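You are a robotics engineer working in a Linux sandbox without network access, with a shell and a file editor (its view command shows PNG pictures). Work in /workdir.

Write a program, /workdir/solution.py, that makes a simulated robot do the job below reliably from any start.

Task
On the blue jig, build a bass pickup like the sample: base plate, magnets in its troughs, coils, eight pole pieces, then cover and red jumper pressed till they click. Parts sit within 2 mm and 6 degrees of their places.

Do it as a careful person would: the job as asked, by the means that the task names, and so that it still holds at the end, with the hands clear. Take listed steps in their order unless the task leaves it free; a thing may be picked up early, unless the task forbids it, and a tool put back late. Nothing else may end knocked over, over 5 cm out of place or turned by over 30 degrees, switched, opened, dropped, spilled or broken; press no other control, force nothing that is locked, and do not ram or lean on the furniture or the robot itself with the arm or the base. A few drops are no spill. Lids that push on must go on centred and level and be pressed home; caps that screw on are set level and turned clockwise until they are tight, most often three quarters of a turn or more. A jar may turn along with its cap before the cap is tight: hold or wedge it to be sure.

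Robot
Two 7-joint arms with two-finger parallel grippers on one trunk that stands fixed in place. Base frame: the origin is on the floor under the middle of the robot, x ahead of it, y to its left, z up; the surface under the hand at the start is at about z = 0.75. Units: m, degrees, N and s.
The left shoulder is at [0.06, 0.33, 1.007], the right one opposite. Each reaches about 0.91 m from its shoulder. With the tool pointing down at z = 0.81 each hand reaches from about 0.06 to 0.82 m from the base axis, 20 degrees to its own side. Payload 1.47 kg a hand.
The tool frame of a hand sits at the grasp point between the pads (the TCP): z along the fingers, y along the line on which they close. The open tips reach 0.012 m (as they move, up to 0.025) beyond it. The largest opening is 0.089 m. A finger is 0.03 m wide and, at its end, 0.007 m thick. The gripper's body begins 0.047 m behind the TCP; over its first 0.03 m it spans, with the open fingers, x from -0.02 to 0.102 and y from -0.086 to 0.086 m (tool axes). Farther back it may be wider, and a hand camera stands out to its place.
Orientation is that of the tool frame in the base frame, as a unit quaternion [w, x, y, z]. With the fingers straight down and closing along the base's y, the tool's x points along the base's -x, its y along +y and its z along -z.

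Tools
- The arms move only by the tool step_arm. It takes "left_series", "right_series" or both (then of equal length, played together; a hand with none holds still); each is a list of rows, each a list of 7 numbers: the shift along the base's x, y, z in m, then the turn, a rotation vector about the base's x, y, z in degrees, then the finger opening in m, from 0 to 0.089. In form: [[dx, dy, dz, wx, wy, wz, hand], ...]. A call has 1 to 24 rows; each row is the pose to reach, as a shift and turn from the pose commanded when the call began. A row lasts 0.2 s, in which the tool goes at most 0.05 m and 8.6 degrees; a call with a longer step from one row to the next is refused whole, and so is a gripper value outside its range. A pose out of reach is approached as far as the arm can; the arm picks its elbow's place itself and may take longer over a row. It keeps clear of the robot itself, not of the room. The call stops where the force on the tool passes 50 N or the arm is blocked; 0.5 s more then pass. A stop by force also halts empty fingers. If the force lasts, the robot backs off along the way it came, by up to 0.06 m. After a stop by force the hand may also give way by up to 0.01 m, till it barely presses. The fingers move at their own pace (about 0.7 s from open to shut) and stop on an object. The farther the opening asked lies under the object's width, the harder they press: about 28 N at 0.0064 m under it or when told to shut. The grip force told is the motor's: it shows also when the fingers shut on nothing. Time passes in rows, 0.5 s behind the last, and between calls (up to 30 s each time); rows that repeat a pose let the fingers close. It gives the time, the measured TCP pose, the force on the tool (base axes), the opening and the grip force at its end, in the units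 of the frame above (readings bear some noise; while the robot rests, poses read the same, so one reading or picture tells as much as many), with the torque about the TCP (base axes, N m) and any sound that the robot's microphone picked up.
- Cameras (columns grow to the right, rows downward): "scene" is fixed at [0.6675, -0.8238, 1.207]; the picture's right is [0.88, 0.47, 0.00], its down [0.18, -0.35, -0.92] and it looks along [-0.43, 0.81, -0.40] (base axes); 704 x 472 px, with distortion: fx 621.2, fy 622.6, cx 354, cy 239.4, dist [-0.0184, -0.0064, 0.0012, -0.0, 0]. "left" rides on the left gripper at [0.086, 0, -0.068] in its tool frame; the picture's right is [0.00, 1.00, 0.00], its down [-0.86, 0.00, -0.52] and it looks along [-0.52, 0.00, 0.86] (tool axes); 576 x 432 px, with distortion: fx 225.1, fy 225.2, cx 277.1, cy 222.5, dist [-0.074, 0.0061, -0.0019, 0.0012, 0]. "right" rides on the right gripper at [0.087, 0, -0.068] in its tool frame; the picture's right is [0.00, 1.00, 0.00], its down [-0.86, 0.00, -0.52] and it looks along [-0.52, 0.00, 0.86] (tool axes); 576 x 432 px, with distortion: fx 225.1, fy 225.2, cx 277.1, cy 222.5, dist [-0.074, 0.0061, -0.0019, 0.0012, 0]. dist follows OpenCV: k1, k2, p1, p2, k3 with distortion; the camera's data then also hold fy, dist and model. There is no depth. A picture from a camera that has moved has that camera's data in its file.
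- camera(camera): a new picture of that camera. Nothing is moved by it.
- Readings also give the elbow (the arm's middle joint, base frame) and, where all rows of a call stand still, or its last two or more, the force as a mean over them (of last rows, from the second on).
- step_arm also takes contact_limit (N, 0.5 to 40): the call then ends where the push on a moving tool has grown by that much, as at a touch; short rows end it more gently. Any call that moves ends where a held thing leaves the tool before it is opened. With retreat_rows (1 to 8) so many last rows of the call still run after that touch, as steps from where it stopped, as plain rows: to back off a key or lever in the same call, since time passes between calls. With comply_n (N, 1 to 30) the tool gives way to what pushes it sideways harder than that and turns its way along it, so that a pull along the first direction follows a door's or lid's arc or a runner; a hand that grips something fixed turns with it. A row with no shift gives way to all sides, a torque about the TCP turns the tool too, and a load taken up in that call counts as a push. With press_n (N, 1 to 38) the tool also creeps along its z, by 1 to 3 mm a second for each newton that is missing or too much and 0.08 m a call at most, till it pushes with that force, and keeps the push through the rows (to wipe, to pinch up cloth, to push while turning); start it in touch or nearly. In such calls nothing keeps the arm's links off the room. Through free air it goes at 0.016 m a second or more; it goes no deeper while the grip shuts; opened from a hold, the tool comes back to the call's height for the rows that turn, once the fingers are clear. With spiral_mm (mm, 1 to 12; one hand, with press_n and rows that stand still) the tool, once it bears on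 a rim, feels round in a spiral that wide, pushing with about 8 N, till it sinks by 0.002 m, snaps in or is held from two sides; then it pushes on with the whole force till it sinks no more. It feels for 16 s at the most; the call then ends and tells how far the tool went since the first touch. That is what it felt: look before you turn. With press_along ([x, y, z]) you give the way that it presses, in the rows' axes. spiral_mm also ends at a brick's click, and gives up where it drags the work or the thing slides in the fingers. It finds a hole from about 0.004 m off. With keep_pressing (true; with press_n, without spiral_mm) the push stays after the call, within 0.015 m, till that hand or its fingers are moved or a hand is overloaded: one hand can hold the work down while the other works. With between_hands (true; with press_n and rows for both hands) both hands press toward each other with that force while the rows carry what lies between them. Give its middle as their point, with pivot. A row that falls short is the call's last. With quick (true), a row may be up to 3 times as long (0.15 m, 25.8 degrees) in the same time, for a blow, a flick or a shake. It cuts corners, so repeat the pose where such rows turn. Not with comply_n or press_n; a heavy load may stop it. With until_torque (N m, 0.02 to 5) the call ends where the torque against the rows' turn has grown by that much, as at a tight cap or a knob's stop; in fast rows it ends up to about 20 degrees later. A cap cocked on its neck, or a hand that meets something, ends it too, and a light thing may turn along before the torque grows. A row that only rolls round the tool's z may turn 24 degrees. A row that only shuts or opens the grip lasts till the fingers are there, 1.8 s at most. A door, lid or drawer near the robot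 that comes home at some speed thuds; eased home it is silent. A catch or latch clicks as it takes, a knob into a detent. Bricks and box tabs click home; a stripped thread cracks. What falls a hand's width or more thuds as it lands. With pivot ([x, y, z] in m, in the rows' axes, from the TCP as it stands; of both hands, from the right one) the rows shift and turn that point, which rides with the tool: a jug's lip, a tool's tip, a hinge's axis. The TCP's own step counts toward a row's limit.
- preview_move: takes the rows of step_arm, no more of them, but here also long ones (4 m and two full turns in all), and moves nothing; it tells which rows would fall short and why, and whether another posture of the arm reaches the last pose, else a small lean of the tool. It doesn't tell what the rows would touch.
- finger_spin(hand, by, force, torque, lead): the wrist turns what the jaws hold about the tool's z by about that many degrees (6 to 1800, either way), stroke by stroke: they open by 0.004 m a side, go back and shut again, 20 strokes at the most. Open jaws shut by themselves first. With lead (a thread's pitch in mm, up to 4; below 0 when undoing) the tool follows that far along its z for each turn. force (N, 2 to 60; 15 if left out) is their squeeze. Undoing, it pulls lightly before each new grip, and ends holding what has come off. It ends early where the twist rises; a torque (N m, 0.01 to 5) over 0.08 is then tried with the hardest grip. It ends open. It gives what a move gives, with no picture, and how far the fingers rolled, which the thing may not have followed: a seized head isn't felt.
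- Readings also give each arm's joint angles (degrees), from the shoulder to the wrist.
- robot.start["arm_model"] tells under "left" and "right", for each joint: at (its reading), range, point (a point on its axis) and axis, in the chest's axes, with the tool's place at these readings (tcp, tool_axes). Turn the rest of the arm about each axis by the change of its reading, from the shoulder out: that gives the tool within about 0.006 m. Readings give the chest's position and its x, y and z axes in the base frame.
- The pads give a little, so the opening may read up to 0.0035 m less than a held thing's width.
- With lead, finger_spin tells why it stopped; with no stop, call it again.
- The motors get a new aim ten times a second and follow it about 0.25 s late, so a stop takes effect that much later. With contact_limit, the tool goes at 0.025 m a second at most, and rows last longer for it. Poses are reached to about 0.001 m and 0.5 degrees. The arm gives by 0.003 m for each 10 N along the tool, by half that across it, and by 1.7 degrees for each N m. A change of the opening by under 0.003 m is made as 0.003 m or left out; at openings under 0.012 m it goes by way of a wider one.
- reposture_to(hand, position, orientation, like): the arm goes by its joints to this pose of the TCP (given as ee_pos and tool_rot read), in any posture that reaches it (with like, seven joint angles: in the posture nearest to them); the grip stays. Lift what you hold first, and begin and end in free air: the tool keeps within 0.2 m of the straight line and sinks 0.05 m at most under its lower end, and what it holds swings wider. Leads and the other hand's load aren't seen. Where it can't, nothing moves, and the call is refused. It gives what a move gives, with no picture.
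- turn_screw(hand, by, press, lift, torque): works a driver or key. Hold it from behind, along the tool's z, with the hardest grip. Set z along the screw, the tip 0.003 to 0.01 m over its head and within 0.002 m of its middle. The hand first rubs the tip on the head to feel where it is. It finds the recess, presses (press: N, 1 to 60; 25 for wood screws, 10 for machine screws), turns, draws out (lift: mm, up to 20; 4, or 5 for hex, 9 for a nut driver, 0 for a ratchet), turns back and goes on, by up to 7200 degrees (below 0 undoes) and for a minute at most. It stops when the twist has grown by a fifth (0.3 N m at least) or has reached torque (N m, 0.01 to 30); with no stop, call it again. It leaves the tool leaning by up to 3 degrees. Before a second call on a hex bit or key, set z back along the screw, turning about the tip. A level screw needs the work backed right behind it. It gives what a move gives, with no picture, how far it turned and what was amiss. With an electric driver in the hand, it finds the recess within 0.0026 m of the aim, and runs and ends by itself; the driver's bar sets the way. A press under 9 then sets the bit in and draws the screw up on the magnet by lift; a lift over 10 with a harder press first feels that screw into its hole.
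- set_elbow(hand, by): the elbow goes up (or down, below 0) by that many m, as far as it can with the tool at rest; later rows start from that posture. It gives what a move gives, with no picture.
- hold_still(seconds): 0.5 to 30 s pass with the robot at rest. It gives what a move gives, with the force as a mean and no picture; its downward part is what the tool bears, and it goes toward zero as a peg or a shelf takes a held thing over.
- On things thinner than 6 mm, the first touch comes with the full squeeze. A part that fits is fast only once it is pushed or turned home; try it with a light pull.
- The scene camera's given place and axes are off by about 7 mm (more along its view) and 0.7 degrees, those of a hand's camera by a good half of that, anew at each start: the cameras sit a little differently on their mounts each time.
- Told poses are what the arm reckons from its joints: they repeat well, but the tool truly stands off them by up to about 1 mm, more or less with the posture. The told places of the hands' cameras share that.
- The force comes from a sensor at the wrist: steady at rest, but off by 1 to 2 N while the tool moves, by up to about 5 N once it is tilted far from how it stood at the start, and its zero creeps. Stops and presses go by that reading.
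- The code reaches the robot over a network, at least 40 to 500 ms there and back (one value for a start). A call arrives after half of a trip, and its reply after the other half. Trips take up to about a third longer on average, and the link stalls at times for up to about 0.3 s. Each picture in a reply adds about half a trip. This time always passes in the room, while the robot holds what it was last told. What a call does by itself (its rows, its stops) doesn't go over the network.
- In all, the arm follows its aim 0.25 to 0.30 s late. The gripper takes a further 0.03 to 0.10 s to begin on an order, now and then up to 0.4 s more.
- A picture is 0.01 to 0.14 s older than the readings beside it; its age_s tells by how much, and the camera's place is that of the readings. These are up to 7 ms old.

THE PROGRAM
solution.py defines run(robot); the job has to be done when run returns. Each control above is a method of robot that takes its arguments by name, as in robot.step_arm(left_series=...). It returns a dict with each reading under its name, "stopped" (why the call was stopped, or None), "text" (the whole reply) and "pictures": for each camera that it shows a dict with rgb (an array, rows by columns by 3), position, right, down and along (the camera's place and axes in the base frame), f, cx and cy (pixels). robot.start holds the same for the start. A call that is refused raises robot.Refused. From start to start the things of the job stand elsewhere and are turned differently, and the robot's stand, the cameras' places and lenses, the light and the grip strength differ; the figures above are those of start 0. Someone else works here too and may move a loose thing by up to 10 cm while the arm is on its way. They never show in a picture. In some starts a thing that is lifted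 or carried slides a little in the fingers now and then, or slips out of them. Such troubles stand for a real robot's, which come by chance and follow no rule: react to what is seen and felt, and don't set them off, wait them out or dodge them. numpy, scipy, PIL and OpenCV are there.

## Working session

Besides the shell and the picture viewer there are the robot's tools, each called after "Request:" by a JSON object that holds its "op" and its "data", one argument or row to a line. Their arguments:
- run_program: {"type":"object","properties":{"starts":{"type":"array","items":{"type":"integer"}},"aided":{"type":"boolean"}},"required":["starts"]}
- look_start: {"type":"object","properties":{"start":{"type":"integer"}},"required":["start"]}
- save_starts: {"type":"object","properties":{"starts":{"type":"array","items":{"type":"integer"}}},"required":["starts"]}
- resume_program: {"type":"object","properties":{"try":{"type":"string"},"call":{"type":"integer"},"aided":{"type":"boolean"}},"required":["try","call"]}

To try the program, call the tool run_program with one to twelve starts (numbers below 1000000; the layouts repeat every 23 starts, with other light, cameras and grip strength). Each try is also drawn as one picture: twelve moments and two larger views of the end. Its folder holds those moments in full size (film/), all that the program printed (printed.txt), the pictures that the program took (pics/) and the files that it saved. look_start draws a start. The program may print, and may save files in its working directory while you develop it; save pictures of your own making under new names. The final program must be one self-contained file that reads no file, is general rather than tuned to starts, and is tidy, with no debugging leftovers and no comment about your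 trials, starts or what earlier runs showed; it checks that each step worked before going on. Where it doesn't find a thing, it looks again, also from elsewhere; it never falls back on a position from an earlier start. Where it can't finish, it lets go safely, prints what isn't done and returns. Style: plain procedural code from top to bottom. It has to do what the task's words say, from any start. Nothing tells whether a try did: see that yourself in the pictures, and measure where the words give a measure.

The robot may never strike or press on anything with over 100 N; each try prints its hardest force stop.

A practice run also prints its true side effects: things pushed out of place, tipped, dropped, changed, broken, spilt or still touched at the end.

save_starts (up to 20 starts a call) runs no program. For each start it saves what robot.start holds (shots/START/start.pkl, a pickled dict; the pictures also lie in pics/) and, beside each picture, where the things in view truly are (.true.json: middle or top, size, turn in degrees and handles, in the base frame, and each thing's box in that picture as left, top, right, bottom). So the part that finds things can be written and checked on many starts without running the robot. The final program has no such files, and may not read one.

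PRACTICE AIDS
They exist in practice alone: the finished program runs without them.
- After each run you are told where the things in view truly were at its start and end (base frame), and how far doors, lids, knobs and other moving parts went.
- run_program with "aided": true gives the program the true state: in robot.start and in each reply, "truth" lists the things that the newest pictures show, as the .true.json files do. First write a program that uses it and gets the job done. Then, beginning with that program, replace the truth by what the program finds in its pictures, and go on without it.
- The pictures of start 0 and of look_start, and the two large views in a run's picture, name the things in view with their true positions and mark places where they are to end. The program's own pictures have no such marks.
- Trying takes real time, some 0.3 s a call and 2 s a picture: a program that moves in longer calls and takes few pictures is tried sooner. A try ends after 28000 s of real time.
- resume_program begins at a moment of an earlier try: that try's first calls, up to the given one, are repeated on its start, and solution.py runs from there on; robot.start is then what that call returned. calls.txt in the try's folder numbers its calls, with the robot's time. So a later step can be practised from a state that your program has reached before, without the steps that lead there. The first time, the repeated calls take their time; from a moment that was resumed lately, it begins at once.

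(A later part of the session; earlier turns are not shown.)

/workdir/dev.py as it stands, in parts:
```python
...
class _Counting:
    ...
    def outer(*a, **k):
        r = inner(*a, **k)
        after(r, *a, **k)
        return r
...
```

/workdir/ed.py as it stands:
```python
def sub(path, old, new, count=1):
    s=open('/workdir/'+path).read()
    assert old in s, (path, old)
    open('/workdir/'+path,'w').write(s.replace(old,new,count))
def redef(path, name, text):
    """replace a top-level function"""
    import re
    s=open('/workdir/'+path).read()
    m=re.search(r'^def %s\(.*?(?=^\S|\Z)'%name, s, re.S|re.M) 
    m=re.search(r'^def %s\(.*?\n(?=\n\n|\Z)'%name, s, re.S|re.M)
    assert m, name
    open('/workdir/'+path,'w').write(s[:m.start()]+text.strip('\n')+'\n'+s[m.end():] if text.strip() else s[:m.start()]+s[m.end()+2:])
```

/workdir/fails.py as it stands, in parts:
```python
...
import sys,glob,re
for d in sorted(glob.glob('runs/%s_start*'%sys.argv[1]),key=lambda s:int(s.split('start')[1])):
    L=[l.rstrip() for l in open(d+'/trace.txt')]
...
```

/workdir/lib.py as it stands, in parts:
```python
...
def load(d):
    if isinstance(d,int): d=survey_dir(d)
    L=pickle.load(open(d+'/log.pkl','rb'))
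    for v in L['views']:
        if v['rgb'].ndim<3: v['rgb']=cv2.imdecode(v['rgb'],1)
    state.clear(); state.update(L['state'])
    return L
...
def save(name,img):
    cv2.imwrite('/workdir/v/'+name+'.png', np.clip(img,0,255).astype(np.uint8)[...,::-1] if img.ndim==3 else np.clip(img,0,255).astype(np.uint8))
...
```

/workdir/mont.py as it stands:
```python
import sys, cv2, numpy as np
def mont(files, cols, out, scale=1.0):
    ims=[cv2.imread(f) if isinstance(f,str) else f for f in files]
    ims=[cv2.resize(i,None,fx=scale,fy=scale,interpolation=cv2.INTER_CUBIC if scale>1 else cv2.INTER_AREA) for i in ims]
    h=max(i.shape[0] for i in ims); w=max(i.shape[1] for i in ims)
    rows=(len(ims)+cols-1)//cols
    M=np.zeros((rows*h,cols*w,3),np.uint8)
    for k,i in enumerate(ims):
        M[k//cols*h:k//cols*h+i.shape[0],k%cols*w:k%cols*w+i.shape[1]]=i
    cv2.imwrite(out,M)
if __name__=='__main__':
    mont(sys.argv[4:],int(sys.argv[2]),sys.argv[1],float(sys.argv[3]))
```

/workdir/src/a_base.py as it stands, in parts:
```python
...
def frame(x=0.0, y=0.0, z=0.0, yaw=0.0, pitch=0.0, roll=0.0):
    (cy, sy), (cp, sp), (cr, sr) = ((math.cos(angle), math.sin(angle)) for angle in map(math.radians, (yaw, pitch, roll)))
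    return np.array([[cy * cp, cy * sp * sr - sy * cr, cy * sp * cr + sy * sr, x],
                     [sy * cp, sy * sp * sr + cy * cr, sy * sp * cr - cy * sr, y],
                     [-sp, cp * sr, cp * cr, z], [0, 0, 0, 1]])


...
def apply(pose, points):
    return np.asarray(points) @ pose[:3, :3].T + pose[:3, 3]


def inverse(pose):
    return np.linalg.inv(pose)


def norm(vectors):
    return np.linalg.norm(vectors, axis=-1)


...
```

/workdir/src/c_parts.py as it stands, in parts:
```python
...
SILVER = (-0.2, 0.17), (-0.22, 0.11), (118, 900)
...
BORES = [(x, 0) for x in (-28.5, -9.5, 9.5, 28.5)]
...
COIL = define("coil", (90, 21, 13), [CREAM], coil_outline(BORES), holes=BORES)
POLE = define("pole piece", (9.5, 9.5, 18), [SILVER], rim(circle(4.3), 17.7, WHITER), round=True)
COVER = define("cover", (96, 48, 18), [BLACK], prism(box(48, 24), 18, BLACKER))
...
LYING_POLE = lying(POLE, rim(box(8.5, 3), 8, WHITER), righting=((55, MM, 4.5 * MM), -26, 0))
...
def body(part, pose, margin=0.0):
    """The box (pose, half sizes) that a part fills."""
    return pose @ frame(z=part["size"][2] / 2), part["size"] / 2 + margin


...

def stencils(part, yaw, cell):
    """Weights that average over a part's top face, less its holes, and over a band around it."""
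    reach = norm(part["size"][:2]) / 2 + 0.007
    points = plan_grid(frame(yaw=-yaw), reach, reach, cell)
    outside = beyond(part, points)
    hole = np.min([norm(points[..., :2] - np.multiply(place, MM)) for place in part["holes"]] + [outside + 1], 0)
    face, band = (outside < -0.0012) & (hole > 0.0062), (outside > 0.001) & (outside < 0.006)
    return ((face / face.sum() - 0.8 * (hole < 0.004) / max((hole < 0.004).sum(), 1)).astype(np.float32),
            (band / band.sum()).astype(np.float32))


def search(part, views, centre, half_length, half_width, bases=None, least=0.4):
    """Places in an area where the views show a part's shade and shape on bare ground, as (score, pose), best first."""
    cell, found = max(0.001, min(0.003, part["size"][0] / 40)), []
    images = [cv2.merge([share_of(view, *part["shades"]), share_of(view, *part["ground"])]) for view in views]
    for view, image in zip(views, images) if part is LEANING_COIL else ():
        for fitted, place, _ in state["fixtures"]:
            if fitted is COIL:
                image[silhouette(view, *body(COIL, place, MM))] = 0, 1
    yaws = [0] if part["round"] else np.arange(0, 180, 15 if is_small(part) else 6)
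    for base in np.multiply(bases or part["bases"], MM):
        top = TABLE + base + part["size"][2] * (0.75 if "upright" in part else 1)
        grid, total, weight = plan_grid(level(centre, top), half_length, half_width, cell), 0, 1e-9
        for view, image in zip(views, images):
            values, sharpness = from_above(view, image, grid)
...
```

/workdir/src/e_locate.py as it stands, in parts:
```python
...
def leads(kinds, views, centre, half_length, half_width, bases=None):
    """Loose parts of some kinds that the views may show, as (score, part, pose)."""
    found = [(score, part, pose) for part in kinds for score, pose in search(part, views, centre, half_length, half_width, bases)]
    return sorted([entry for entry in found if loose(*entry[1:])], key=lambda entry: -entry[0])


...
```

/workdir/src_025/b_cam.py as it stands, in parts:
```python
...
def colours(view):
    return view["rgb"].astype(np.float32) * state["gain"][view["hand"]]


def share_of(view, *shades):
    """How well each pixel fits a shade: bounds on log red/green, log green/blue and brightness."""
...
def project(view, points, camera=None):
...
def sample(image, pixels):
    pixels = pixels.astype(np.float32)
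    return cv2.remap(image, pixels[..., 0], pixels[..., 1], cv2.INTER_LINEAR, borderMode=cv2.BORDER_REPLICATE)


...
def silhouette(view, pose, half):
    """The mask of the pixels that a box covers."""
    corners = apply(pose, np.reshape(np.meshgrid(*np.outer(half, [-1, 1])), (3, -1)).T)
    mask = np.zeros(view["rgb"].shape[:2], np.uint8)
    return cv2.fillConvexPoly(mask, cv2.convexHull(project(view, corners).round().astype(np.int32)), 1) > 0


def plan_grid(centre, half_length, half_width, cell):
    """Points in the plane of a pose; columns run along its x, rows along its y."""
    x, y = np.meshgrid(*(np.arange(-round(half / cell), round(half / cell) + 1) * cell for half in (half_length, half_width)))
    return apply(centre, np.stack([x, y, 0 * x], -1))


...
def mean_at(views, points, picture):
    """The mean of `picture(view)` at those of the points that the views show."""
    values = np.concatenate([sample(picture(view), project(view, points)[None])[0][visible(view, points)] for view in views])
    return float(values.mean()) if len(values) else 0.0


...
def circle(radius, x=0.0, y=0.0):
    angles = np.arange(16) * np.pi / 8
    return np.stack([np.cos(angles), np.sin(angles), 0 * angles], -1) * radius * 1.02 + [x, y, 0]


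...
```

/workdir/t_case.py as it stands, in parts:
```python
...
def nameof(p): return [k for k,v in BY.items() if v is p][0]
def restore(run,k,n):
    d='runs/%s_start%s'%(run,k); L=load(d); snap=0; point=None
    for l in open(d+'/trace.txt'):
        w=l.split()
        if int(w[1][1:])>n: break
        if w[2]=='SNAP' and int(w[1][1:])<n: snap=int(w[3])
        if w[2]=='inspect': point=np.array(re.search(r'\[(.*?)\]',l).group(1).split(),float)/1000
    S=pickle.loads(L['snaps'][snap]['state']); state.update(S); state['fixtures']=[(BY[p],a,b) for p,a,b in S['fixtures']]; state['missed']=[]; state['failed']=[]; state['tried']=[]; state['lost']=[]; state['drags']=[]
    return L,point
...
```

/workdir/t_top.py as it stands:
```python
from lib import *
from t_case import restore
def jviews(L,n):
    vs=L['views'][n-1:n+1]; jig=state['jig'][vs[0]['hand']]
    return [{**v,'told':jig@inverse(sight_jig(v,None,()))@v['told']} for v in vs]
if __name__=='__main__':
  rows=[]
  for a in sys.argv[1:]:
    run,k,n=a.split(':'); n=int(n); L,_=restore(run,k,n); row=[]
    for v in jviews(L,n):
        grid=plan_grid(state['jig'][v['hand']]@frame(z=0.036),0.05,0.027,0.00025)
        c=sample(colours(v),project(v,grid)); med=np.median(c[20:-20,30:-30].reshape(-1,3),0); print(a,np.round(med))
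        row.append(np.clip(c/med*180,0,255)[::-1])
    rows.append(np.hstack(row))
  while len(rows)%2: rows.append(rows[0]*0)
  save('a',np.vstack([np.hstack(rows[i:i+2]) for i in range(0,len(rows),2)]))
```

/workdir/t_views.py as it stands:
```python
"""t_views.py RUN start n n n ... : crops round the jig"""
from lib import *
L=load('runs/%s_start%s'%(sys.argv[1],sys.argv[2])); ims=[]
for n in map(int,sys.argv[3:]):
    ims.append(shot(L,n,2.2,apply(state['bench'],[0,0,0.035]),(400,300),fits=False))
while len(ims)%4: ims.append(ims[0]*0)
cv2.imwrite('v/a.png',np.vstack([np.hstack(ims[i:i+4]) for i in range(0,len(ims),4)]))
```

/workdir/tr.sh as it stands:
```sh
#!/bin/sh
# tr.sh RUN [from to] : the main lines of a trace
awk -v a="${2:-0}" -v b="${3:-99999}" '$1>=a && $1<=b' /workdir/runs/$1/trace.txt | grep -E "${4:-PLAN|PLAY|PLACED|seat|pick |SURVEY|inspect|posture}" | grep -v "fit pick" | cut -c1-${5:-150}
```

View /workdir/v/a.png

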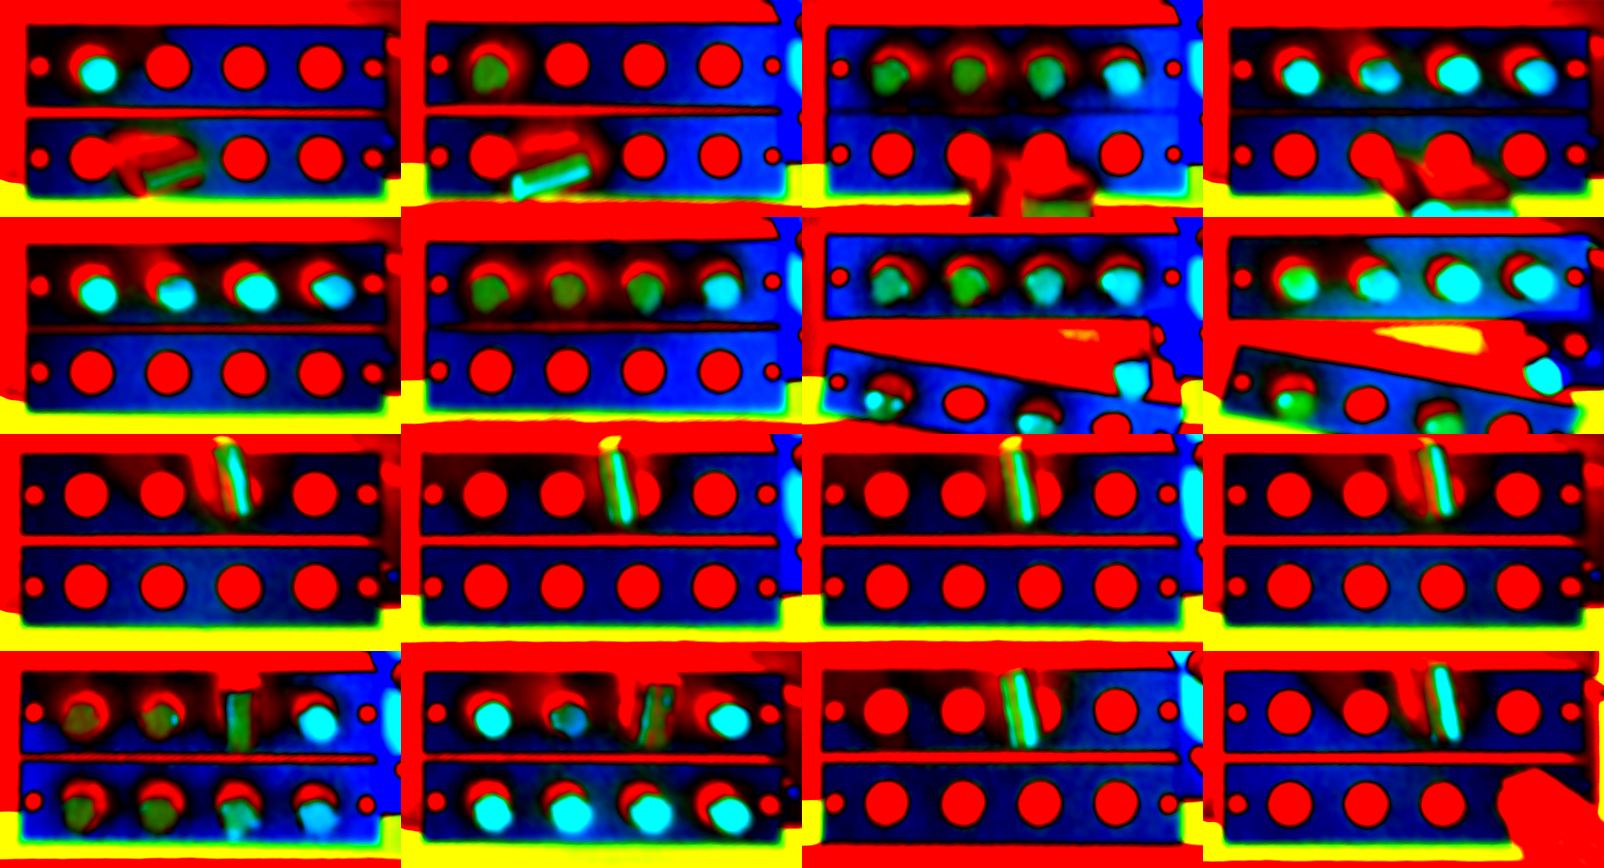

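```bash
cd /workdir && cp -r src src_026
python3 - <<'E'
from ed import *
sub('src/c_parts.py','''def stencils(''','''def on_coils(view):
    """The mask of the pixels that the fitted coils cover."""
    masks = [silhouette(view, *body(COIL, place, 0.002)) for part, place, _ in state["fixtures"] if part is COIL]
    return np.any(masks + [np.zeros(view["rgb"].shape[:2], bool)], 0)


def set_off(part, view):
    """A view to find a part in. Pole pieces differ from the coils only by a bluer tint, so for them the coils are painted over."""
    mask = on_coils(view)
    if part["name"] != POLE["name"] or mask.sum() < 100:
        return view
    rgb = colours(view)
    logs = np.log(cv2.GaussianBlur(rgb, (0, 0), 0.6)[mask] + 8)
    red, _, blue = (logs - np.median(logs, 0)).T
    steel = np.clip((blue - red - 0.015) / 0.025, 0, 1) * (blue - red < 0.3) * (blue > -0.6)
    rgb[mask] = WOOD_COLOUR + np.outer(steel, 220 - WOOD_COLOUR)
    return {**view, "rgb": rgb / state["gain"][view["hand"]]}


def stencils(''')
E
cat > t_pole.py <<'E'
from t_top import *
import re
def cases(run):
    for d in sorted(glob.glob('runs/%s_start*'%run)):
        k=d.split('start')[1]; seen=set()
        for l in open(d+'/trace.txt'):
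            w=l.split()
            if 'sighted pole' in l and ' secure' not in l and w[1] not in seen:
                seen.add(w[1]); yield k,int(w[1][1:])
if __name__=='__main__':
  ims=[]
  for run in sys.argv[1:]:
    for k,n in cases(run):
        L,_=restore(run,k,n); vs=[set_off(POLE,v) for v in jviews(L,n)]
        jig=state['jig'][vs[0]['hand']]; out=[]
        coils=[inverse(state['bench'])@p for q,p,_ in state['fixtures'] if q is COIL]
        T=[t for m in (n-1,n) for t in L['truth'][m] if t['name']=='pole piece']
        for c in coils:
            for x,_ in BORES:
                pl=jig@c@frame(x*MM); tp=(state['bench']@c@frame(x*MM))[:3,3]
                there=any(norm(np.subtract(t['centre'][:2],tp[:2]))<0.004 and abs(t['centre'][2]-0.782)<0.002 for t in T)
                disc=mean_at(vs,apply(pl,(np.vstack([circle(1),circle(2.6)])+18*UP)*MM),lambda v:share_of(v,SILVER))
                ring=mean_at(vs,apply(pl,(circle(7.3)+18*UP)*MM),lambda v:share_of(v,SILVER))
                out.append('%s%2d/%-2d'%('*' if there else ' ',min(99,disc*100),ring*100))
        ld=leads([POLE,LYING_POLE],vs,jig,0.05,0.028,(36,))
        print(run,k.rjust(3),str(n).rjust(3),' '.join(out),[(nameof(p)[0],round(s,2)) for s,p,_ in ld[:2]] if (nameof:=__import__('t_case').nameof) else 0)
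        ims.append(np.hstack([sample(colours(v),project(v,plan_grid(jig@frame(z=0.041),0.05,0.027,0.0005)))[::-1] for v in vs]))
  while len(ims)%4: ims.append(ims[0]*0)
  save('a',np.vstack([np.hstack(ims[i:i+4]) for i in range(0,len(ims),4)]))
E
python3 t_pole.py 025 026
```

```text
025  51 141 *93/0  *91/14 *97/1  *99/2  *92/30 *93/49 *99/33 *99/31 [('P', 0.62), ('P', 0.58)]
025  52 226 *98/0  *98/0  *98/31 *99/38 *98/14 *99/16 *99/46 *99/42 [('P', 0.54)]
025  55 108 *96/38 *99/39 *98/34 *99/46   8/39   6/40   2/44   1/49 [('L', 0.46), ('P', 0.46)]
025  55 142 *93/0  *99/0  *99/1  *99/26 *99/18 *99/17 *99/24 *99/40 [('P', 0.74), ('P', 0.66)]
025  57 109 *96/0  *99/0  *99/27 *99/16 *99/19 *99/35 *99/51 *99/48 [('P', 0.68), ('P', 0.57)]
025  58 122 *99/0  *99/0  *99/0  *99/0  *99/7  *99/47 *99/27 *95/15 []
025  59 166 *99/14 *93/7  *84/9  *99/31 *99/41 *99/54 *99/70 *99/58 [('P', 0.6)]
025  61 127 *99/5  *99/10 *99/21 *99/2  *99/24 *99/26 *99/37 *99/29 [('P', 0.52)]
025  62 106   0/2    0/5    0/0    0/0    2/12   0/11   0/10   0/9  []
025  62 159 *95/0  *99/4  *99/0  *98/0  *99/12 *99/19 *97/13 *99/10 [('P', 0.65), ('P', 0.58)]
025  63 116 *86/0  *99/22 *97/10 *97/1  *99/9  *99/33 *99/35 *99/17 [('P', 0.74), ('P', 0.66)]
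025  64 148 *99/0  *99/28 *99/14 *99/8  *99/18 *99/32 *99/32 *99/14 [('P', 0.6), ('P', 0.55)]
025  65 113 *98/0  *98/22 *99/38 *99/10 *99/20 *99/31 *99/43 *99/27 [('P', 0.53), ('P', 0.45)]
025  66 119 *99/12 *99/36 *99/26 *99/7  *99/13  74/20   0/26   0/9  [('P', 0.65), ('L', 0.47)]
025  66 120 *99/0  *97/7  *99/11 *93/16 *99/23  45/9    0/12   0/3  [('P', 0.98), ('P', 0.86)]
025  66 154 *99/9  *99/33 *99/18 *99/11 *99/9  *99/34 *99/36 *99/15 [('P', 0.78), ('P', 0.56)]
026 121 157 *92/0  *86/0  *88/8  *94/5  *89/14 *95/13 *96/40 *99/40 []
026  69 169 *96/10 *99/10 *99/4  *56/14 *55/32 *89/19 *99/15 *99/19 [('L', 0.54), ('P', 0.51)]
026  71 101 *98/42 *99/52 *98/55 *98/50   5/79   4/84   1/62   1/55 [('P', 0.74), ('L', 0.62)]
026  71 127 *99/28 *99/21 *99/20 *99/29 *99/33 *99/33 *99/31   1/50 [('P', 0.73), ('L', 0.63)]
026  71 149 *99/15 *99/15 *99/8  *99/18 *99/26 *99/20 *99/18 *99/25 [('P', 0.51)]
026  75 141 *99/2  *86/6  *90/0  *98/24 *92/19 *99/18 *99/27 *99/44 [('P', 0.67)]
026  78 128 *98/17 *99/0  *99/0  *98/1  *97/37 *95/21 *99/21   0/22 [('P', 0.7), ('P', 0.54)]
026  78 135 *99/6  *99/2  *99/0  *99/0  *95/35 *94/23 *95/20 *92/21 [('P', 0.64), ('P', 0.55)]
026  81 116   0/34   0/42  69/52   0/34   0/57   1/58   1/56   5/50 [('L', 0.67), ('L', 0.48)]
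026  81 117   0/1    0/8   60/29   3/16   0/59   0/49   2/41   0/31 [('L', 0.81), ('P', 0.66)]
026  81 122   0/41   1/42  70/61   1/42   0/60   1/57   4/54   5/53 [('L', 0.65), ('P', 0.46)]
026  81 138 *95/25   0/39  72/58   0/47   0/51   0/60   0/58   2/50 [('P', 0.5), ('L', 0.48)]
026  81 146 *98/35   0/34  48/64   0/43   0/56   0/63   0/66   2/56 [('P', 0.53), ('L', 0.46)]
026  81 154 *89/31   0/31  38/58   0/21   0/57   0/61   0/65   2/52 [('P', 0.51), ('P', 0.49)]
026  81 162 *98/38   0/35  42/69   0/55   0/57   0/63   1/64   4/63 [('L', 0.49), ('P', 0.47)]
026  81 170 *95/31   0/39  45/62   0/58   0/55   0/64   0/71   3/66 [('P', 0.56), ('L', 0.5)]
026  81 178 *97/21   0/34  60/53   0/43   0/50   0/61   0/60   3/54 [('L', 0.48), ('L', 0.47)]
026  81 186 *98/38   0/27  33/60   0/47   0/55   0/59   0/64   3/60 [('P', 0.44), ('L', 0.43)]
026  81 214 *94/7  *99/33  94/42 *99/5  *99/39 *96/52   1/41   0/24 [('P', 0.51), ('P', 0.49)]
026  81 241 *99/2  *99/25  92/34 *99/7  *98/35 *99/51 *99/51 *99/35 [('L', 0.47)]
026  82 185   0/0    0/0    0/0    0/0    0/9    0/9    0/10   0/9  []
026  82 215 *95/0  *95/10 *98/11 *95/7  *99/13   0/12   0/9    0/7  []
026  82 230 *99/0  *99/2  *99/1  *99/0  *98/9  *99/23   0/14   0/12 []
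026  82 258 *99/0  *99/1  *99/0  *99/0  *99/8  *99/24 *99/15   0/11 [('P', 0.65)]
026  82 268 *99/0  *99/8  *99/0  *99/0  *99/8  *98/21 *97/21 *99/10 [('P', 0.52)]
026  83 142 *80/2  *84/5  *88/5  *94/3  *89/9  *95/28 *99/19 *99/13 [('P', 0.63), ('P', 0.59)]
026  90 124 *99/21   0/39   0/42   0/54   0/49  70/57   0/63   0/80 [('L', 0.68), ('P', 0.66)]
026  90 125 *99/4    0/3    0/4    0/39  13/42  84/39   0/18   0/40 [('L', 0.67), ('P', 0.67)]
026  90 130 *99/21   0/37   0/41   0/43   0/46  66/56   0/58   0/70 [('L', 0.66), ('P', 0.62)]
026  90 162 *96/15 *98/33 *99/29 *97/31   0/52   0/46   0/28   6/62 [('P', 0.78), ('L', 0.67)]
026  90 167 *99/12 *98/24 *99/18 *99/15   0/47   0/62   0/60   2/54 [('P', 0.7), ('L', 0.6)]
026  90 188 *99/53 *99/54 *80/53 *99/42 *17/55  80/34   8/26 *89/34 [('L', 0.69), ('L', 0.59)]
026  90 193 *99/65 *99/56 *74/55 *99/50 *18/64  79/39  17/30 *86/31 [('L', 0.68), ('L', 0.6)]
026  90 198 *99/75 *99/59 *78/54 *99/50 *18/68  83/42  11/31 *87/33 [('L', 0.68), ('L', 0.61)]
026  90 203 *99/80 *99/71 *76/70 *99/58 *20/75  83/39  21/32 *89/33 [('L', 0.69), ('L', 0.62)]
026  90 208 *99/69 *99/63 *89/64 *99/53 *18/69  83/39  21/31 *85/32 [('L', 0.68), ('L', 0.6)]
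026  90 222 *99/79 *99/67 *85/67 *99/48 *19/74  83/39  28/28 *87/35 [('L', 0.68), ('L', 0.62)]
026  90 233 *99/86 *99/86 *61/85 *99/78  71/60  24/32 *57/17 *74/9  [('L', 0.69), ('L', 0.63)]
026  90 238 *99/83 *99/85 *58/81 *99/74  66/62  24/31 *55/17 *79/9  [('L', 0.69), ('L', 0.64)]
026  90 243 *99/84 *99/83 *61/79 *99/73  68/61  22/31 *57/17 *78/8  [('L', 0.68), ('L', 0.63)]
026  90 248 *99/90 *99/88 *54/85 *99/82  71/61  23/32 *53/18 *72/7  [('L', 0.69), ('L', 0.64)]
026  90 261 *99/85 *99/84 *60/85 *99/76  68/62  24/31 *57/17 *81/9  [('L', 0.69), ('L', 0.65)]
026  90 266 *99/86 *99/83 *60/80 *99/75  67/60  23/32 *57/19 *81/5  [('L', 0.68), ('L', 0.66)]
026  90 343 *99/68 *99/67 *61/65 *99/73  57/58  19/30 *64/29 *77/5  [('L', 0.61)]
026  90 348 *99/74 *99/74 *58/68 *99/73  66/61  25/31 *62/27 *75/5  [('L', 0.61), ('L', 0.4)]
026  90 353 *99/61 *99/68 *63/55 *99/72  58/59  19/32 *68/33 *80/5  [('L', 0.64)]
026  90 358 *99/72 *99/61 *63/54 *99/70  57/57  20/32 *70/26 *78/5  [('L', 0.62), ('L', 0.4)]
026  90 437 *99/43 *99/47 *62/48 *99/71  44/39  16/26 *62/25 *73/5  [('P', 0.43), ('P', 0.42)]
026  90 442 *83/48 *99/48 *58/49 *99/69  44/39  16/27 *60/27 *74/6  [('P', 0.45), ('P', 0.41)]
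026  90 447 *95/44 *99/46 *62/50 *99/73  43/37  13/24 *65/30 *78/5  [('P', 0.41)]
026  90 452 *99/48 *99/49 *61/49 *99/71  43/39  15/28 *60/29 *77/6  [('P', 0.42), ('P', 0.42)]
026  95 112 *92/27   0/61   0/53   1/35   0/49   0/59   0/54   0/45 [('L', 0.4)]
026  95 137 *86/17 *88/42 *84/28 *75/18 *95/19   0/51   0/38   0/22 [('P', 0.56), ('P', 0.44)]
026  95 160 *89/1  *97/40 *95/19 *97/4  *95/9  *98/31 *94/39 *96/17 [('P', 0.57), ('P', 0.53)]
026  98 154 *96/0  *98/0  *99/27 *99/32 *98/13 *99/13 *99/47 *99/47 []
```

View /workdir/v/a.png

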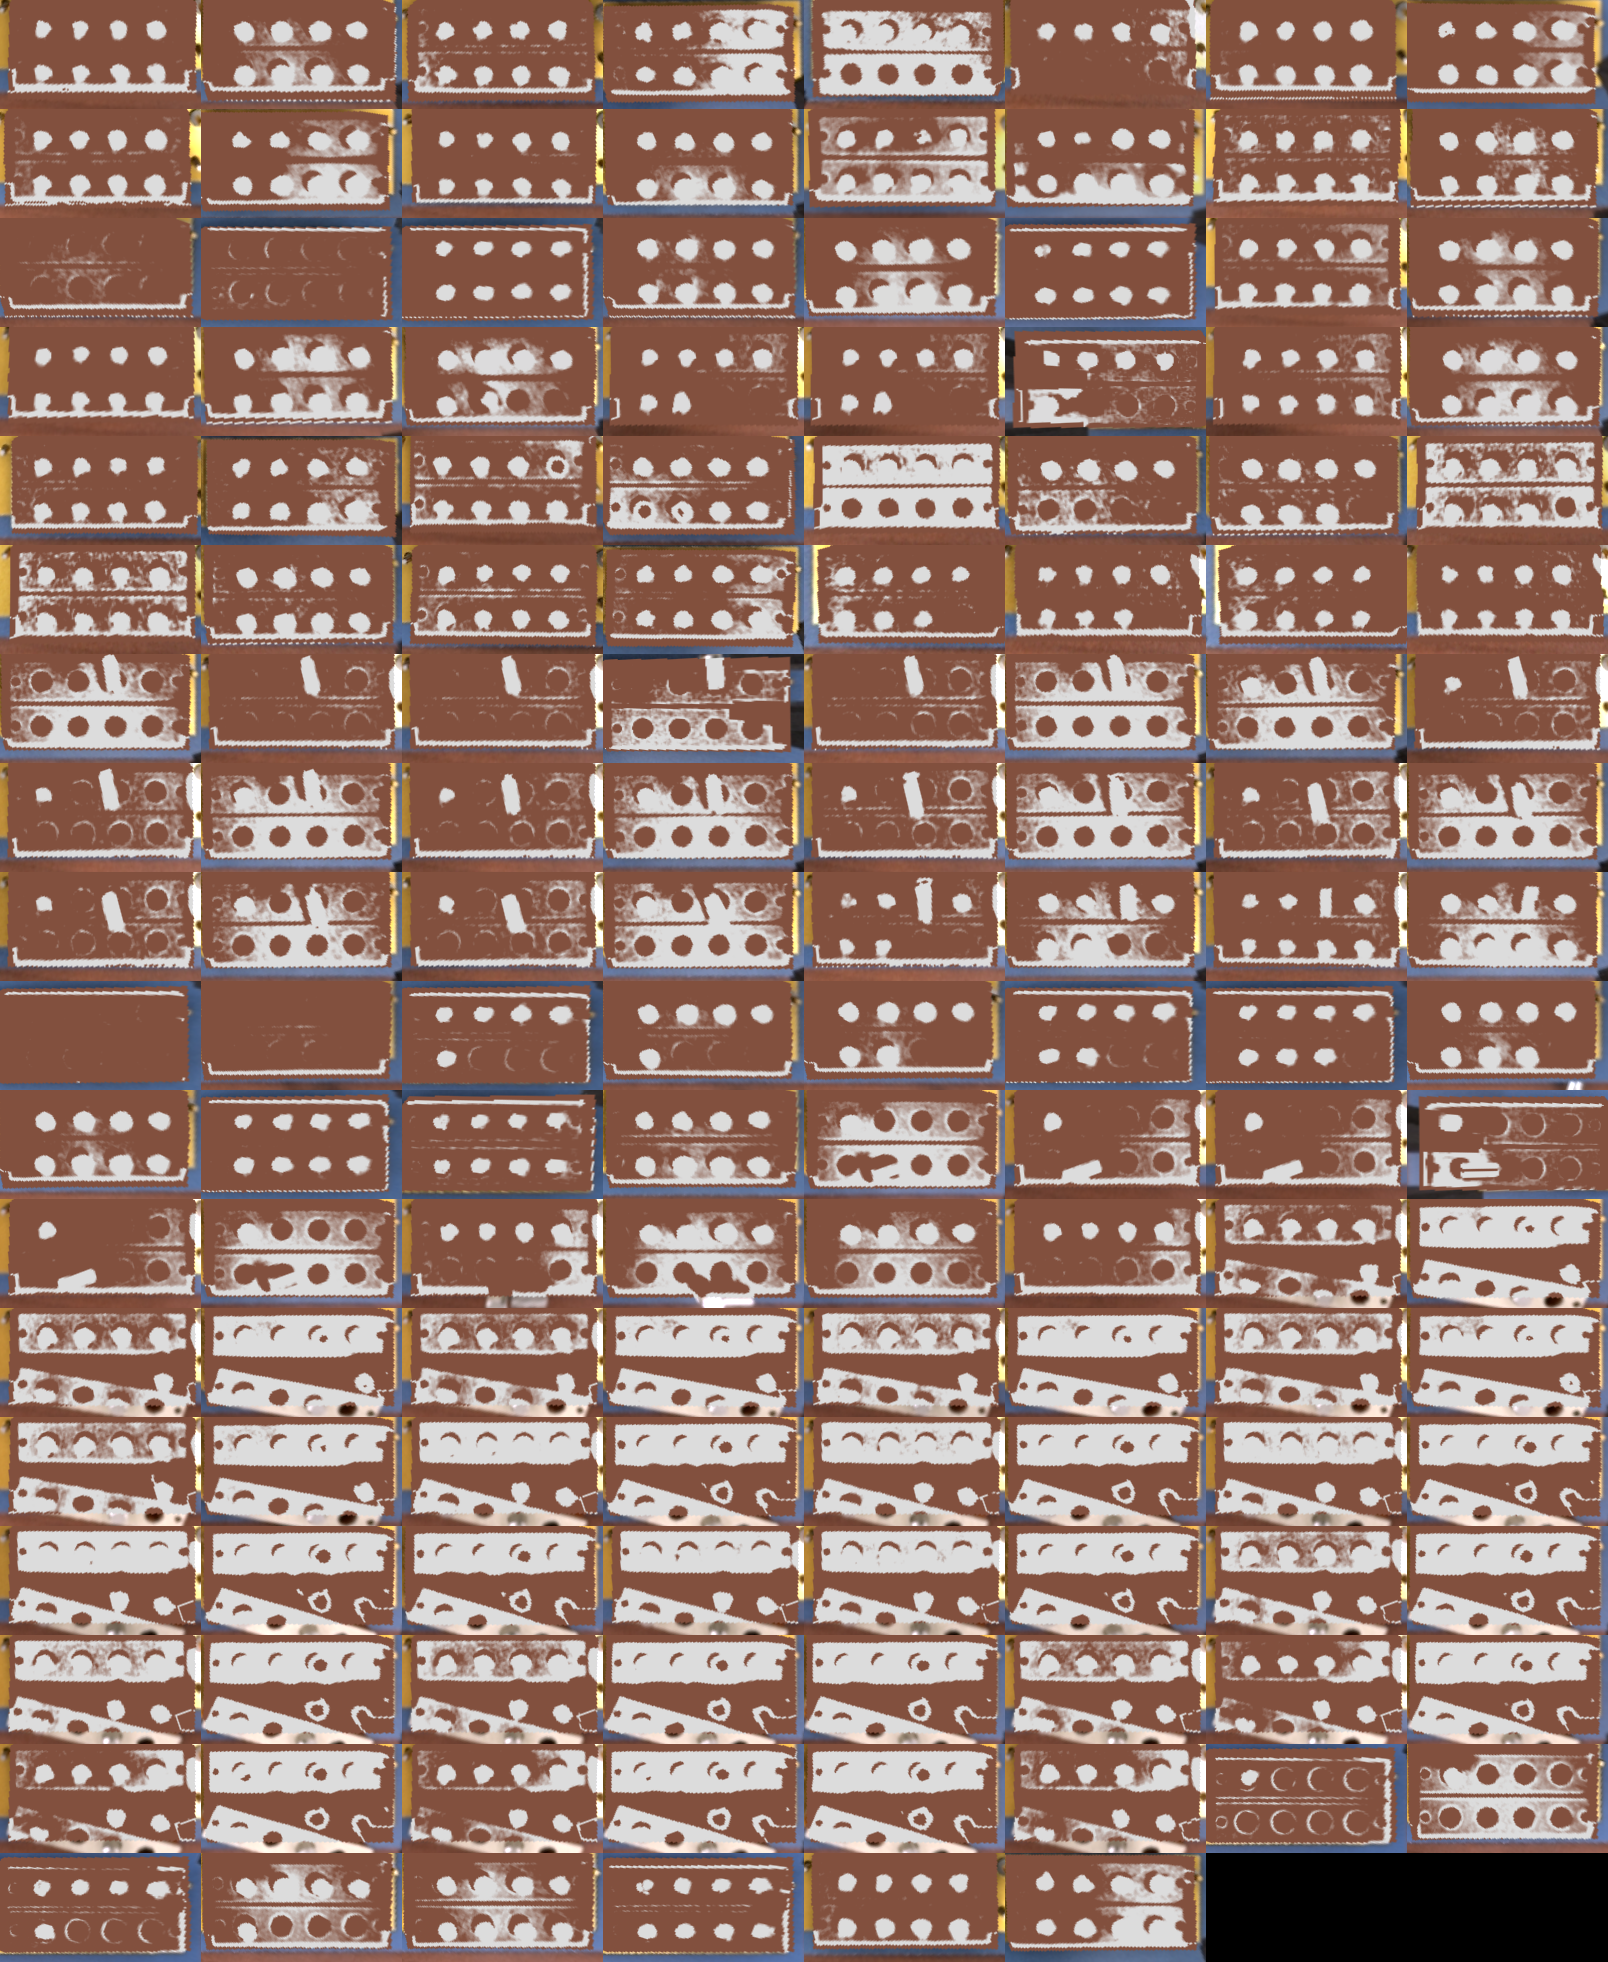

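```bash
cd /workdir && python3 - <<'E'
from ed import *
redef('src/c_parts.py','set_off','''
def set_off(part, view):
    """A view to find a part in. Pole pieces differ from the coils only by a bluer tint, so for them the coils are painted over."""
    mask = on_coils(view)
    if part["name"] != POLE["name"] or mask.sum() < 100:
        return view
    rgb = colours(view)
    red, _, blue = cv2.split(cv2.log(cv2.GaussianBlur(rgb, (0, 0), 0.6) + 8))
    bright = mask & (blue > np.quantile(blue[mask], 0.7) - 0.45) & (blue - red < 0.2)
    tint = np.where(bright, blue - red - np.median((blue - red)[bright]), 0)
    tint -= (cv2.medianBlur(np.clip(128.5 + 500 * tint, 0, 255).astype(np.uint8), 35) - 128.0) / 500
    rgb[mask] = WOOD_COLOUR + np.outer(np.clip((tint * bright)[mask] / 0.02 - 0.8, 0, 1), 220 - WOOD_COLOUR)
    return {**view, "rgb": rgb / state["gain"][view["hand"]]}
''')
sub('t_pole.py',"k=d.split('start')[1]; seen=set()","k=d.split('start')[1]; seen=set()\n        skip=lambda n: (k=='90' and n>170) or (k=='81' and 140<n<200)")
sub('t_pole.py',"w[1] not in seen:","w[1] not in seen and not skip(int(w[1][1:])):")
sub('t_pole.py',"' secure' not in l and","")
sub('t_pole.py',"'sighted pole' in l and","'sighted pole' in l and 'secure' not in l and")
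E
python3 t_pole.py 025 026; ./tr.sh 025_start66 0 9999 "PLAN|PLAY|PLACED|seat|pick |inspect|fallen.*True|lower" | awk '$2~/v11[6-9]|v12[0-9]/'
```

```text
025  51 141 *94/0  *92/0  *97/0  *99/2  *93/20 *93/19 *99/21 *99/29 [('P', 0.66), ('P', 0.66)]
025  52 226 *97/0  *97/0  *90/0  *99/7  *50/11 *99/13 *99/21 *99/25 [('P', 0.41)]
025  55 108 *94/0  *94/0  *95/0  *93/0    0/8    0/7    0/5    0/5  []
025  55 142 *59/0  *99/0  *99/0  *99/4  *99/18 *99/17 *99/20 *99/27 [('P', 0.56)]
025  57 109 *74/0  *99/0  *99/0  *99/0  *99/17 *99/17 *99/16 *99/17 [('P', 0.43)]
025  58 122 *99/0  *99/0  *99/1  *99/0  *98/7  *99/13 *99/10 *95/12 []
025  59 166 *99/0  *94/0  *50/0  *98/0  *94/24 *93/32 *95/26 *99/19 []
025  61 127 *99/0  *99/0  *99/1  *99/0  *99/22 *99/24 *99/25 *99/24 [('P', 0.57), ('P', 0.45)]
025  62 106   0/0    0/0    0/0    0/0    1/9    0/9    0/10   0/9  []
025  62 159 *71/0  *99/0  *99/0  *99/0  *99/8  *99/9  *99/10 *99/10 [('P', 0.66), ('P', 0.61)]
025  63 116 *89/0  *99/0  *98/0  *98/1  *99/8  *99/9  *99/11 *99/11 [('P', 0.74), ('P', 0.58)]
025  64 148 *99/0  *99/0  *99/0  *99/0  *99/15 *99/16 *99/12 *99/10 [('P', 0.65), ('P', 0.61)]
025  65 113 *99/0  *99/0  *99/6  *99/0  *99/20 *99/24 *99/23 *99/23 [('P', 0.45), ('P', 0.43)]
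025  66 119 *99/0  *99/3  *99/0  *99/0  *99/2   72/8    0/7    0/7  [('P', 0.55), ('L', 0.47)]
025  66 120 *99/0  *93/2  *98/8  *68/6  *99/11  45/2    0/0    0/0  [('P', 0.98), ('P', 0.92)]
025  66 154 *99/0  *99/0  *99/0  *97/0  *99/1  *99/8  *99/8  *99/8  [('P', 0.87)]
026 121 157 *91/0  *72/0  *77/0  *94/0  *53/9  *95/11 *96/26 *98/24 [('P', 0.45), ('P', 0.41)]
026  69 169 *94/0  *98/0  *99/0  *99/1  *93/17 *97/13 *99/11 *99/15 [('P', 0.6), ('P', 0.59)]
026  71 101 *97/1  *99/4  *96/3  *98/0    0/11   0/14   0/12   0/11 []
026  71 127 *98/3  *99/2  *99/0  *99/0  *99/10 *99/15 *99/11   0/19 [('P', 0.46)]
026  71 149 *99/0  *99/3  *99/0  *99/2  *99/13 *99/13 *99/13 *99/14 [('P', 0.63)]
026  75 141 *98/0  *85/6  *90/0  *97/5  *79/18 *99/20 *99/19 *99/26 [('P', 0.46)]
026  78 128 *99/11 *99/2  *99/0  *98/0  *97/27 *96/17 *99/16   0/17 [('P', 0.75), ('P', 0.57)]
026  78 135 *99/3  *99/1  *99/1  *99/0  *95/32 *96/20 *95/19 *93/19 [('P', 0.7), ('P', 0.63)]
026  81 116   0/0    0/0   61/20   0/4    0/19   0/23   0/25   0/19 [('L', 0.82), ('L', 0.49)]
026  81 117   0/0    0/0   50/21   0/5    0/16   0/12   0/15   0/17 [('L', 0.75), ('P', 0.71)]
026  81 122   0/0    0/0   65/16   0/3    0/17   0/21   0/28   0/21 [('L', 0.83), ('P', 0.49)]
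026  81 138 *95/0    0/0   66/21   0/11   0/10   0/19   0/21   0/23 [('L', 0.47), ('P', 0.46)]
026  81 214 *98/0  *99/0   92/34 *99/0  *99/18 *97/21   0/19   0/19 [('P', 0.54), ('L', 0.48)]
026  81 241 *99/0  *99/0   90/15 *99/0  *98/18 *99/19 *99/23 *99/23 [('L', 0.48), ('P', 0.41)]
026  82 185   0/0    0/0    0/0    0/0    0/9    0/9    0/10   0/9  []
026  82 215 *62/0  *95/3  *98/7  *95/3  *98/10   0/8    0/8    0/6  []
026  82 230 *89/0  *99/0  *99/1  *99/0  *96/10 *99/14   0/11   0/11 []
026  82 258 *73/0  *99/0  *99/0  *99/0  *99/9  *99/10 *99/11   0/11 [('P', 0.57)]
026  82 268 *99/0  *99/0  *99/0  *99/0  *99/8  *98/10 *96/13 *99/10 [('P', 0.52)]
026  83 142 *79/0  *81/0  *87/2  *92/1  *51/9  *95/9  *99/9  *99/11 [('P', 0.66), ('P', 0.61)]
026  90 124 *99/0    0/0    0/0    0/6    0/12  52/35   0/18   0/15 [('P', 0.71), ('L', 0.57)]
026  90 125 *99/3    0/0    0/1    0/7   10/36  60/30   0/10   0/15 [('P', 0.65), ('L', 0.62)]
026  90 130 *99/0    0/0    0/0    0/7    0/14  52/33   0/14   0/19 [('P', 0.74), ('L', 0.57)]
026  90 162 *93/2  *95/0  *99/0  *96/0    0/16   0/18   0/2    1/25 [('P', 0.79), ('P', 0.76)]
026  90 167 *97/1  *96/0  *99/0  *99/0    0/14   0/18   0/17   0/24 [('P', 0.78), ('L', 0.57)]
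026  95 112 *63/3    0/7    0/4    0/8    0/13   0/20   0/15   0/12 []
026  95 137 *54/2  *86/7  *79/6  *73/12 *91/7    0/14   0/18   0/7  [('P', 0.63)]
026  95 160 *88/0  *97/2  *95/3  *98/4  *96/4  *98/9  *93/14 *95/12 [('P', 0.63)]
026  98 154 *95/0  *96/0  *99/0  *99/0  *94/11 *99/13 *99/18 *99/25 []
 857 v116   lower left 2.05  z 809.90 F [-1.  -0.7  2.7]
 857 v116 seat True
 860 v117 PLACED pole piece None
 867 v119   sighted pole piece check_for_fallen [ -9. -11.] True
 872 v120 PLACED pole piece [0.0 0.0 0.0|0.0 0.0 -0.0]
 880 v122 inspect pole piece [ 755. -253.  750.] POLE [754.5 -253.0 749.7|-0.0 0.0 -0.0]
 880 v122 PLAN right direct tilt 0 skew 0  clash 0.0 
 888 v123   lower left 0.57  z 783.60 F [ 0.1 -0.4 -0.4]
 891 v123 pick True [-0.2 0.0 -0.8|0.0 0.2 -0.0] gap 9.6 F [ 0.3 -0.4 -0.6]
 900 v124   lower left 1.97  z 809.80 F [-0.3 -1.4  2.9]
 900 v124 seat True
 903 v125 PLACED pole piece [0.0 0.0 0.0|0.0 0.0 -0.0]
 912 v127 inspect pole piece [ 654. -137.  773.] None
```

View /workdir/v/a.png

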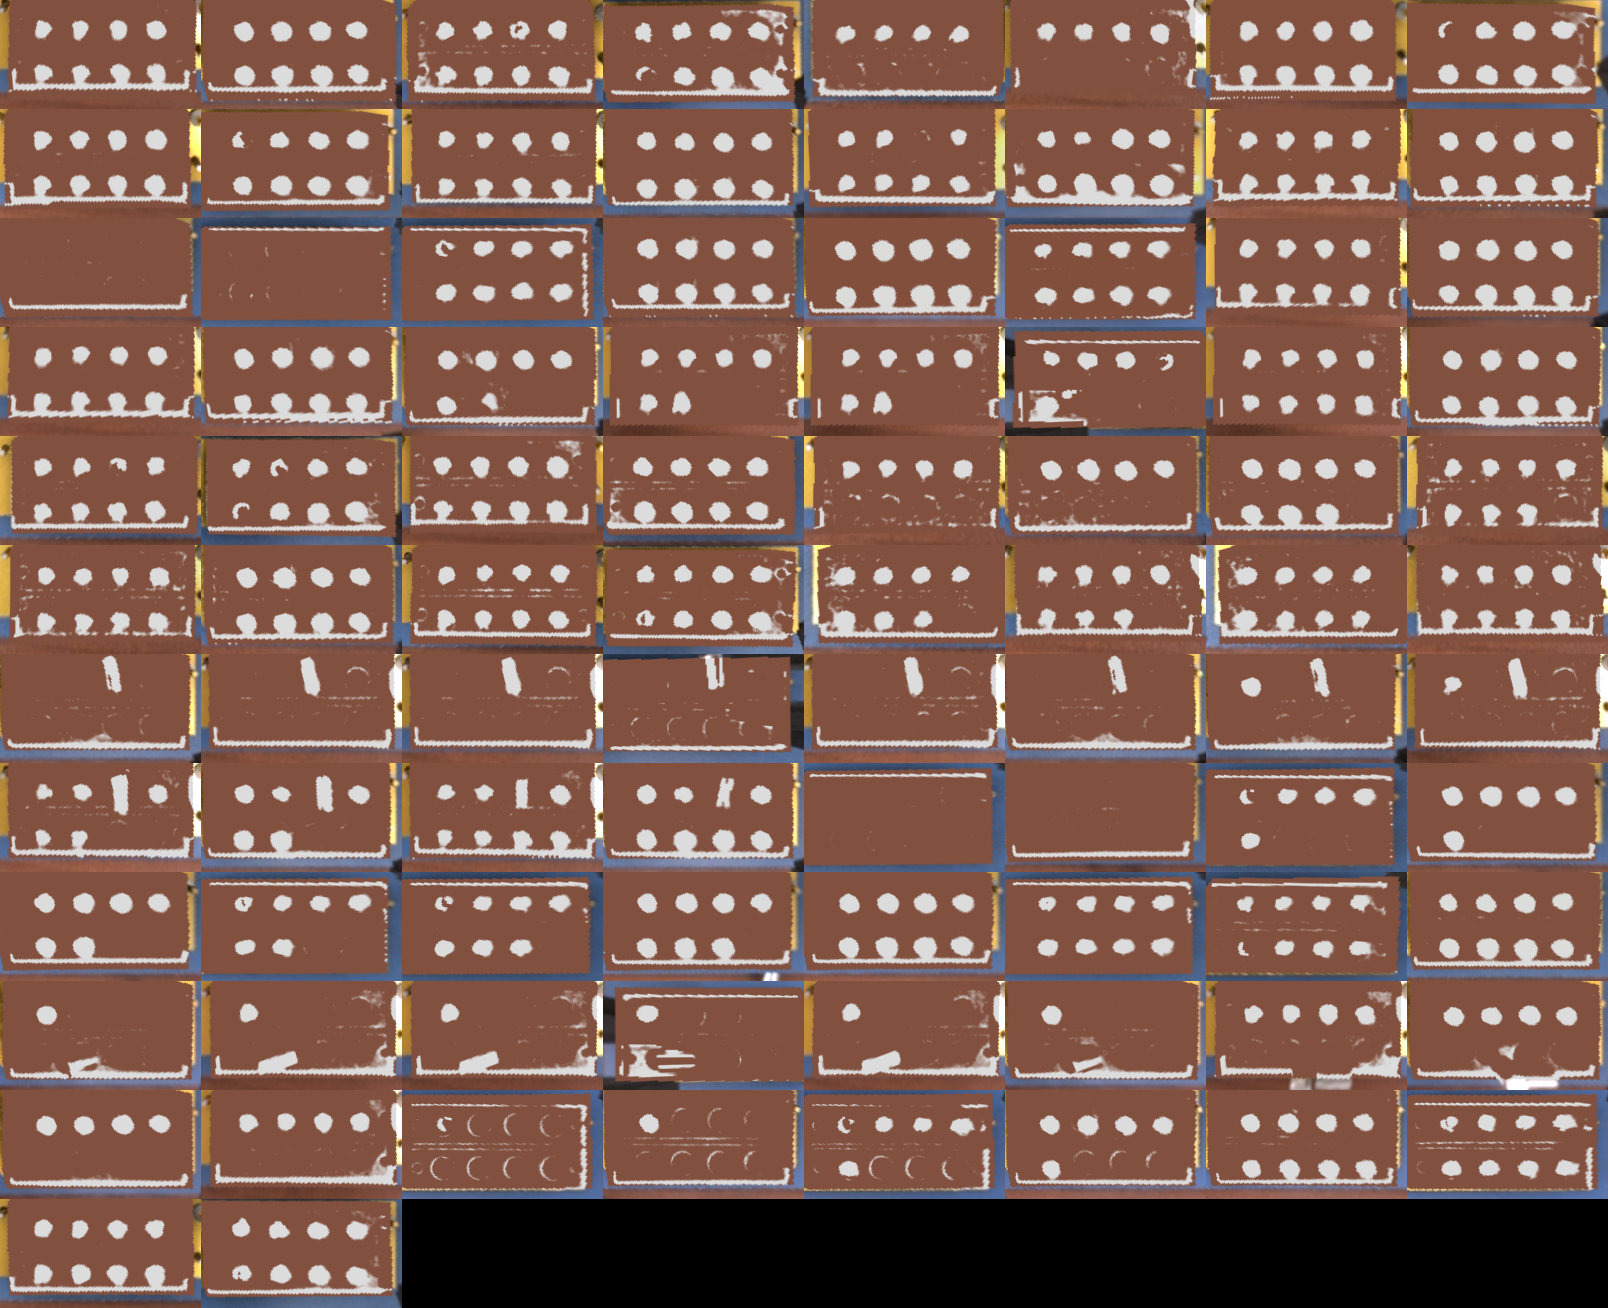

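```bash
cd /workdir && python3 t_views.py 025 66 116 117 118 119 120 124 125 127; python3 - <<'E'
from lib import *
L=load('runs/025_start66')
for n in (116,117,119,120,124,125): print(n,[(t['name'][:4],np.round(np.array(t['centre'])*1000).tolist(),t.get('tilt')) for t in L['truth'][n] if ('coil' in t['name'] or 'pole' in t['name']) and t['centre'][2]>0.77 and (t['tilt']%180 or abs(t['centre'][2]-0.7805)>0.002)])
E
```

```text
116 [('pole', [654.0, -137.0, 802.0], 1)]
117 [('pole', [652.0, -135.0, 802.0], 2)]
119 [('pole', [656.0, -135.0, 791.0], 33)]
120 [('pole', [656.0, -135.0, 791.0], 33)]
124 [('pole', [656.0, -135.0, 791.0], 33), ('pole', [653.0, -156.0, 802.0], 0)]
125 [('pole', [655.0, -135.0, 791.0], 24)]
```

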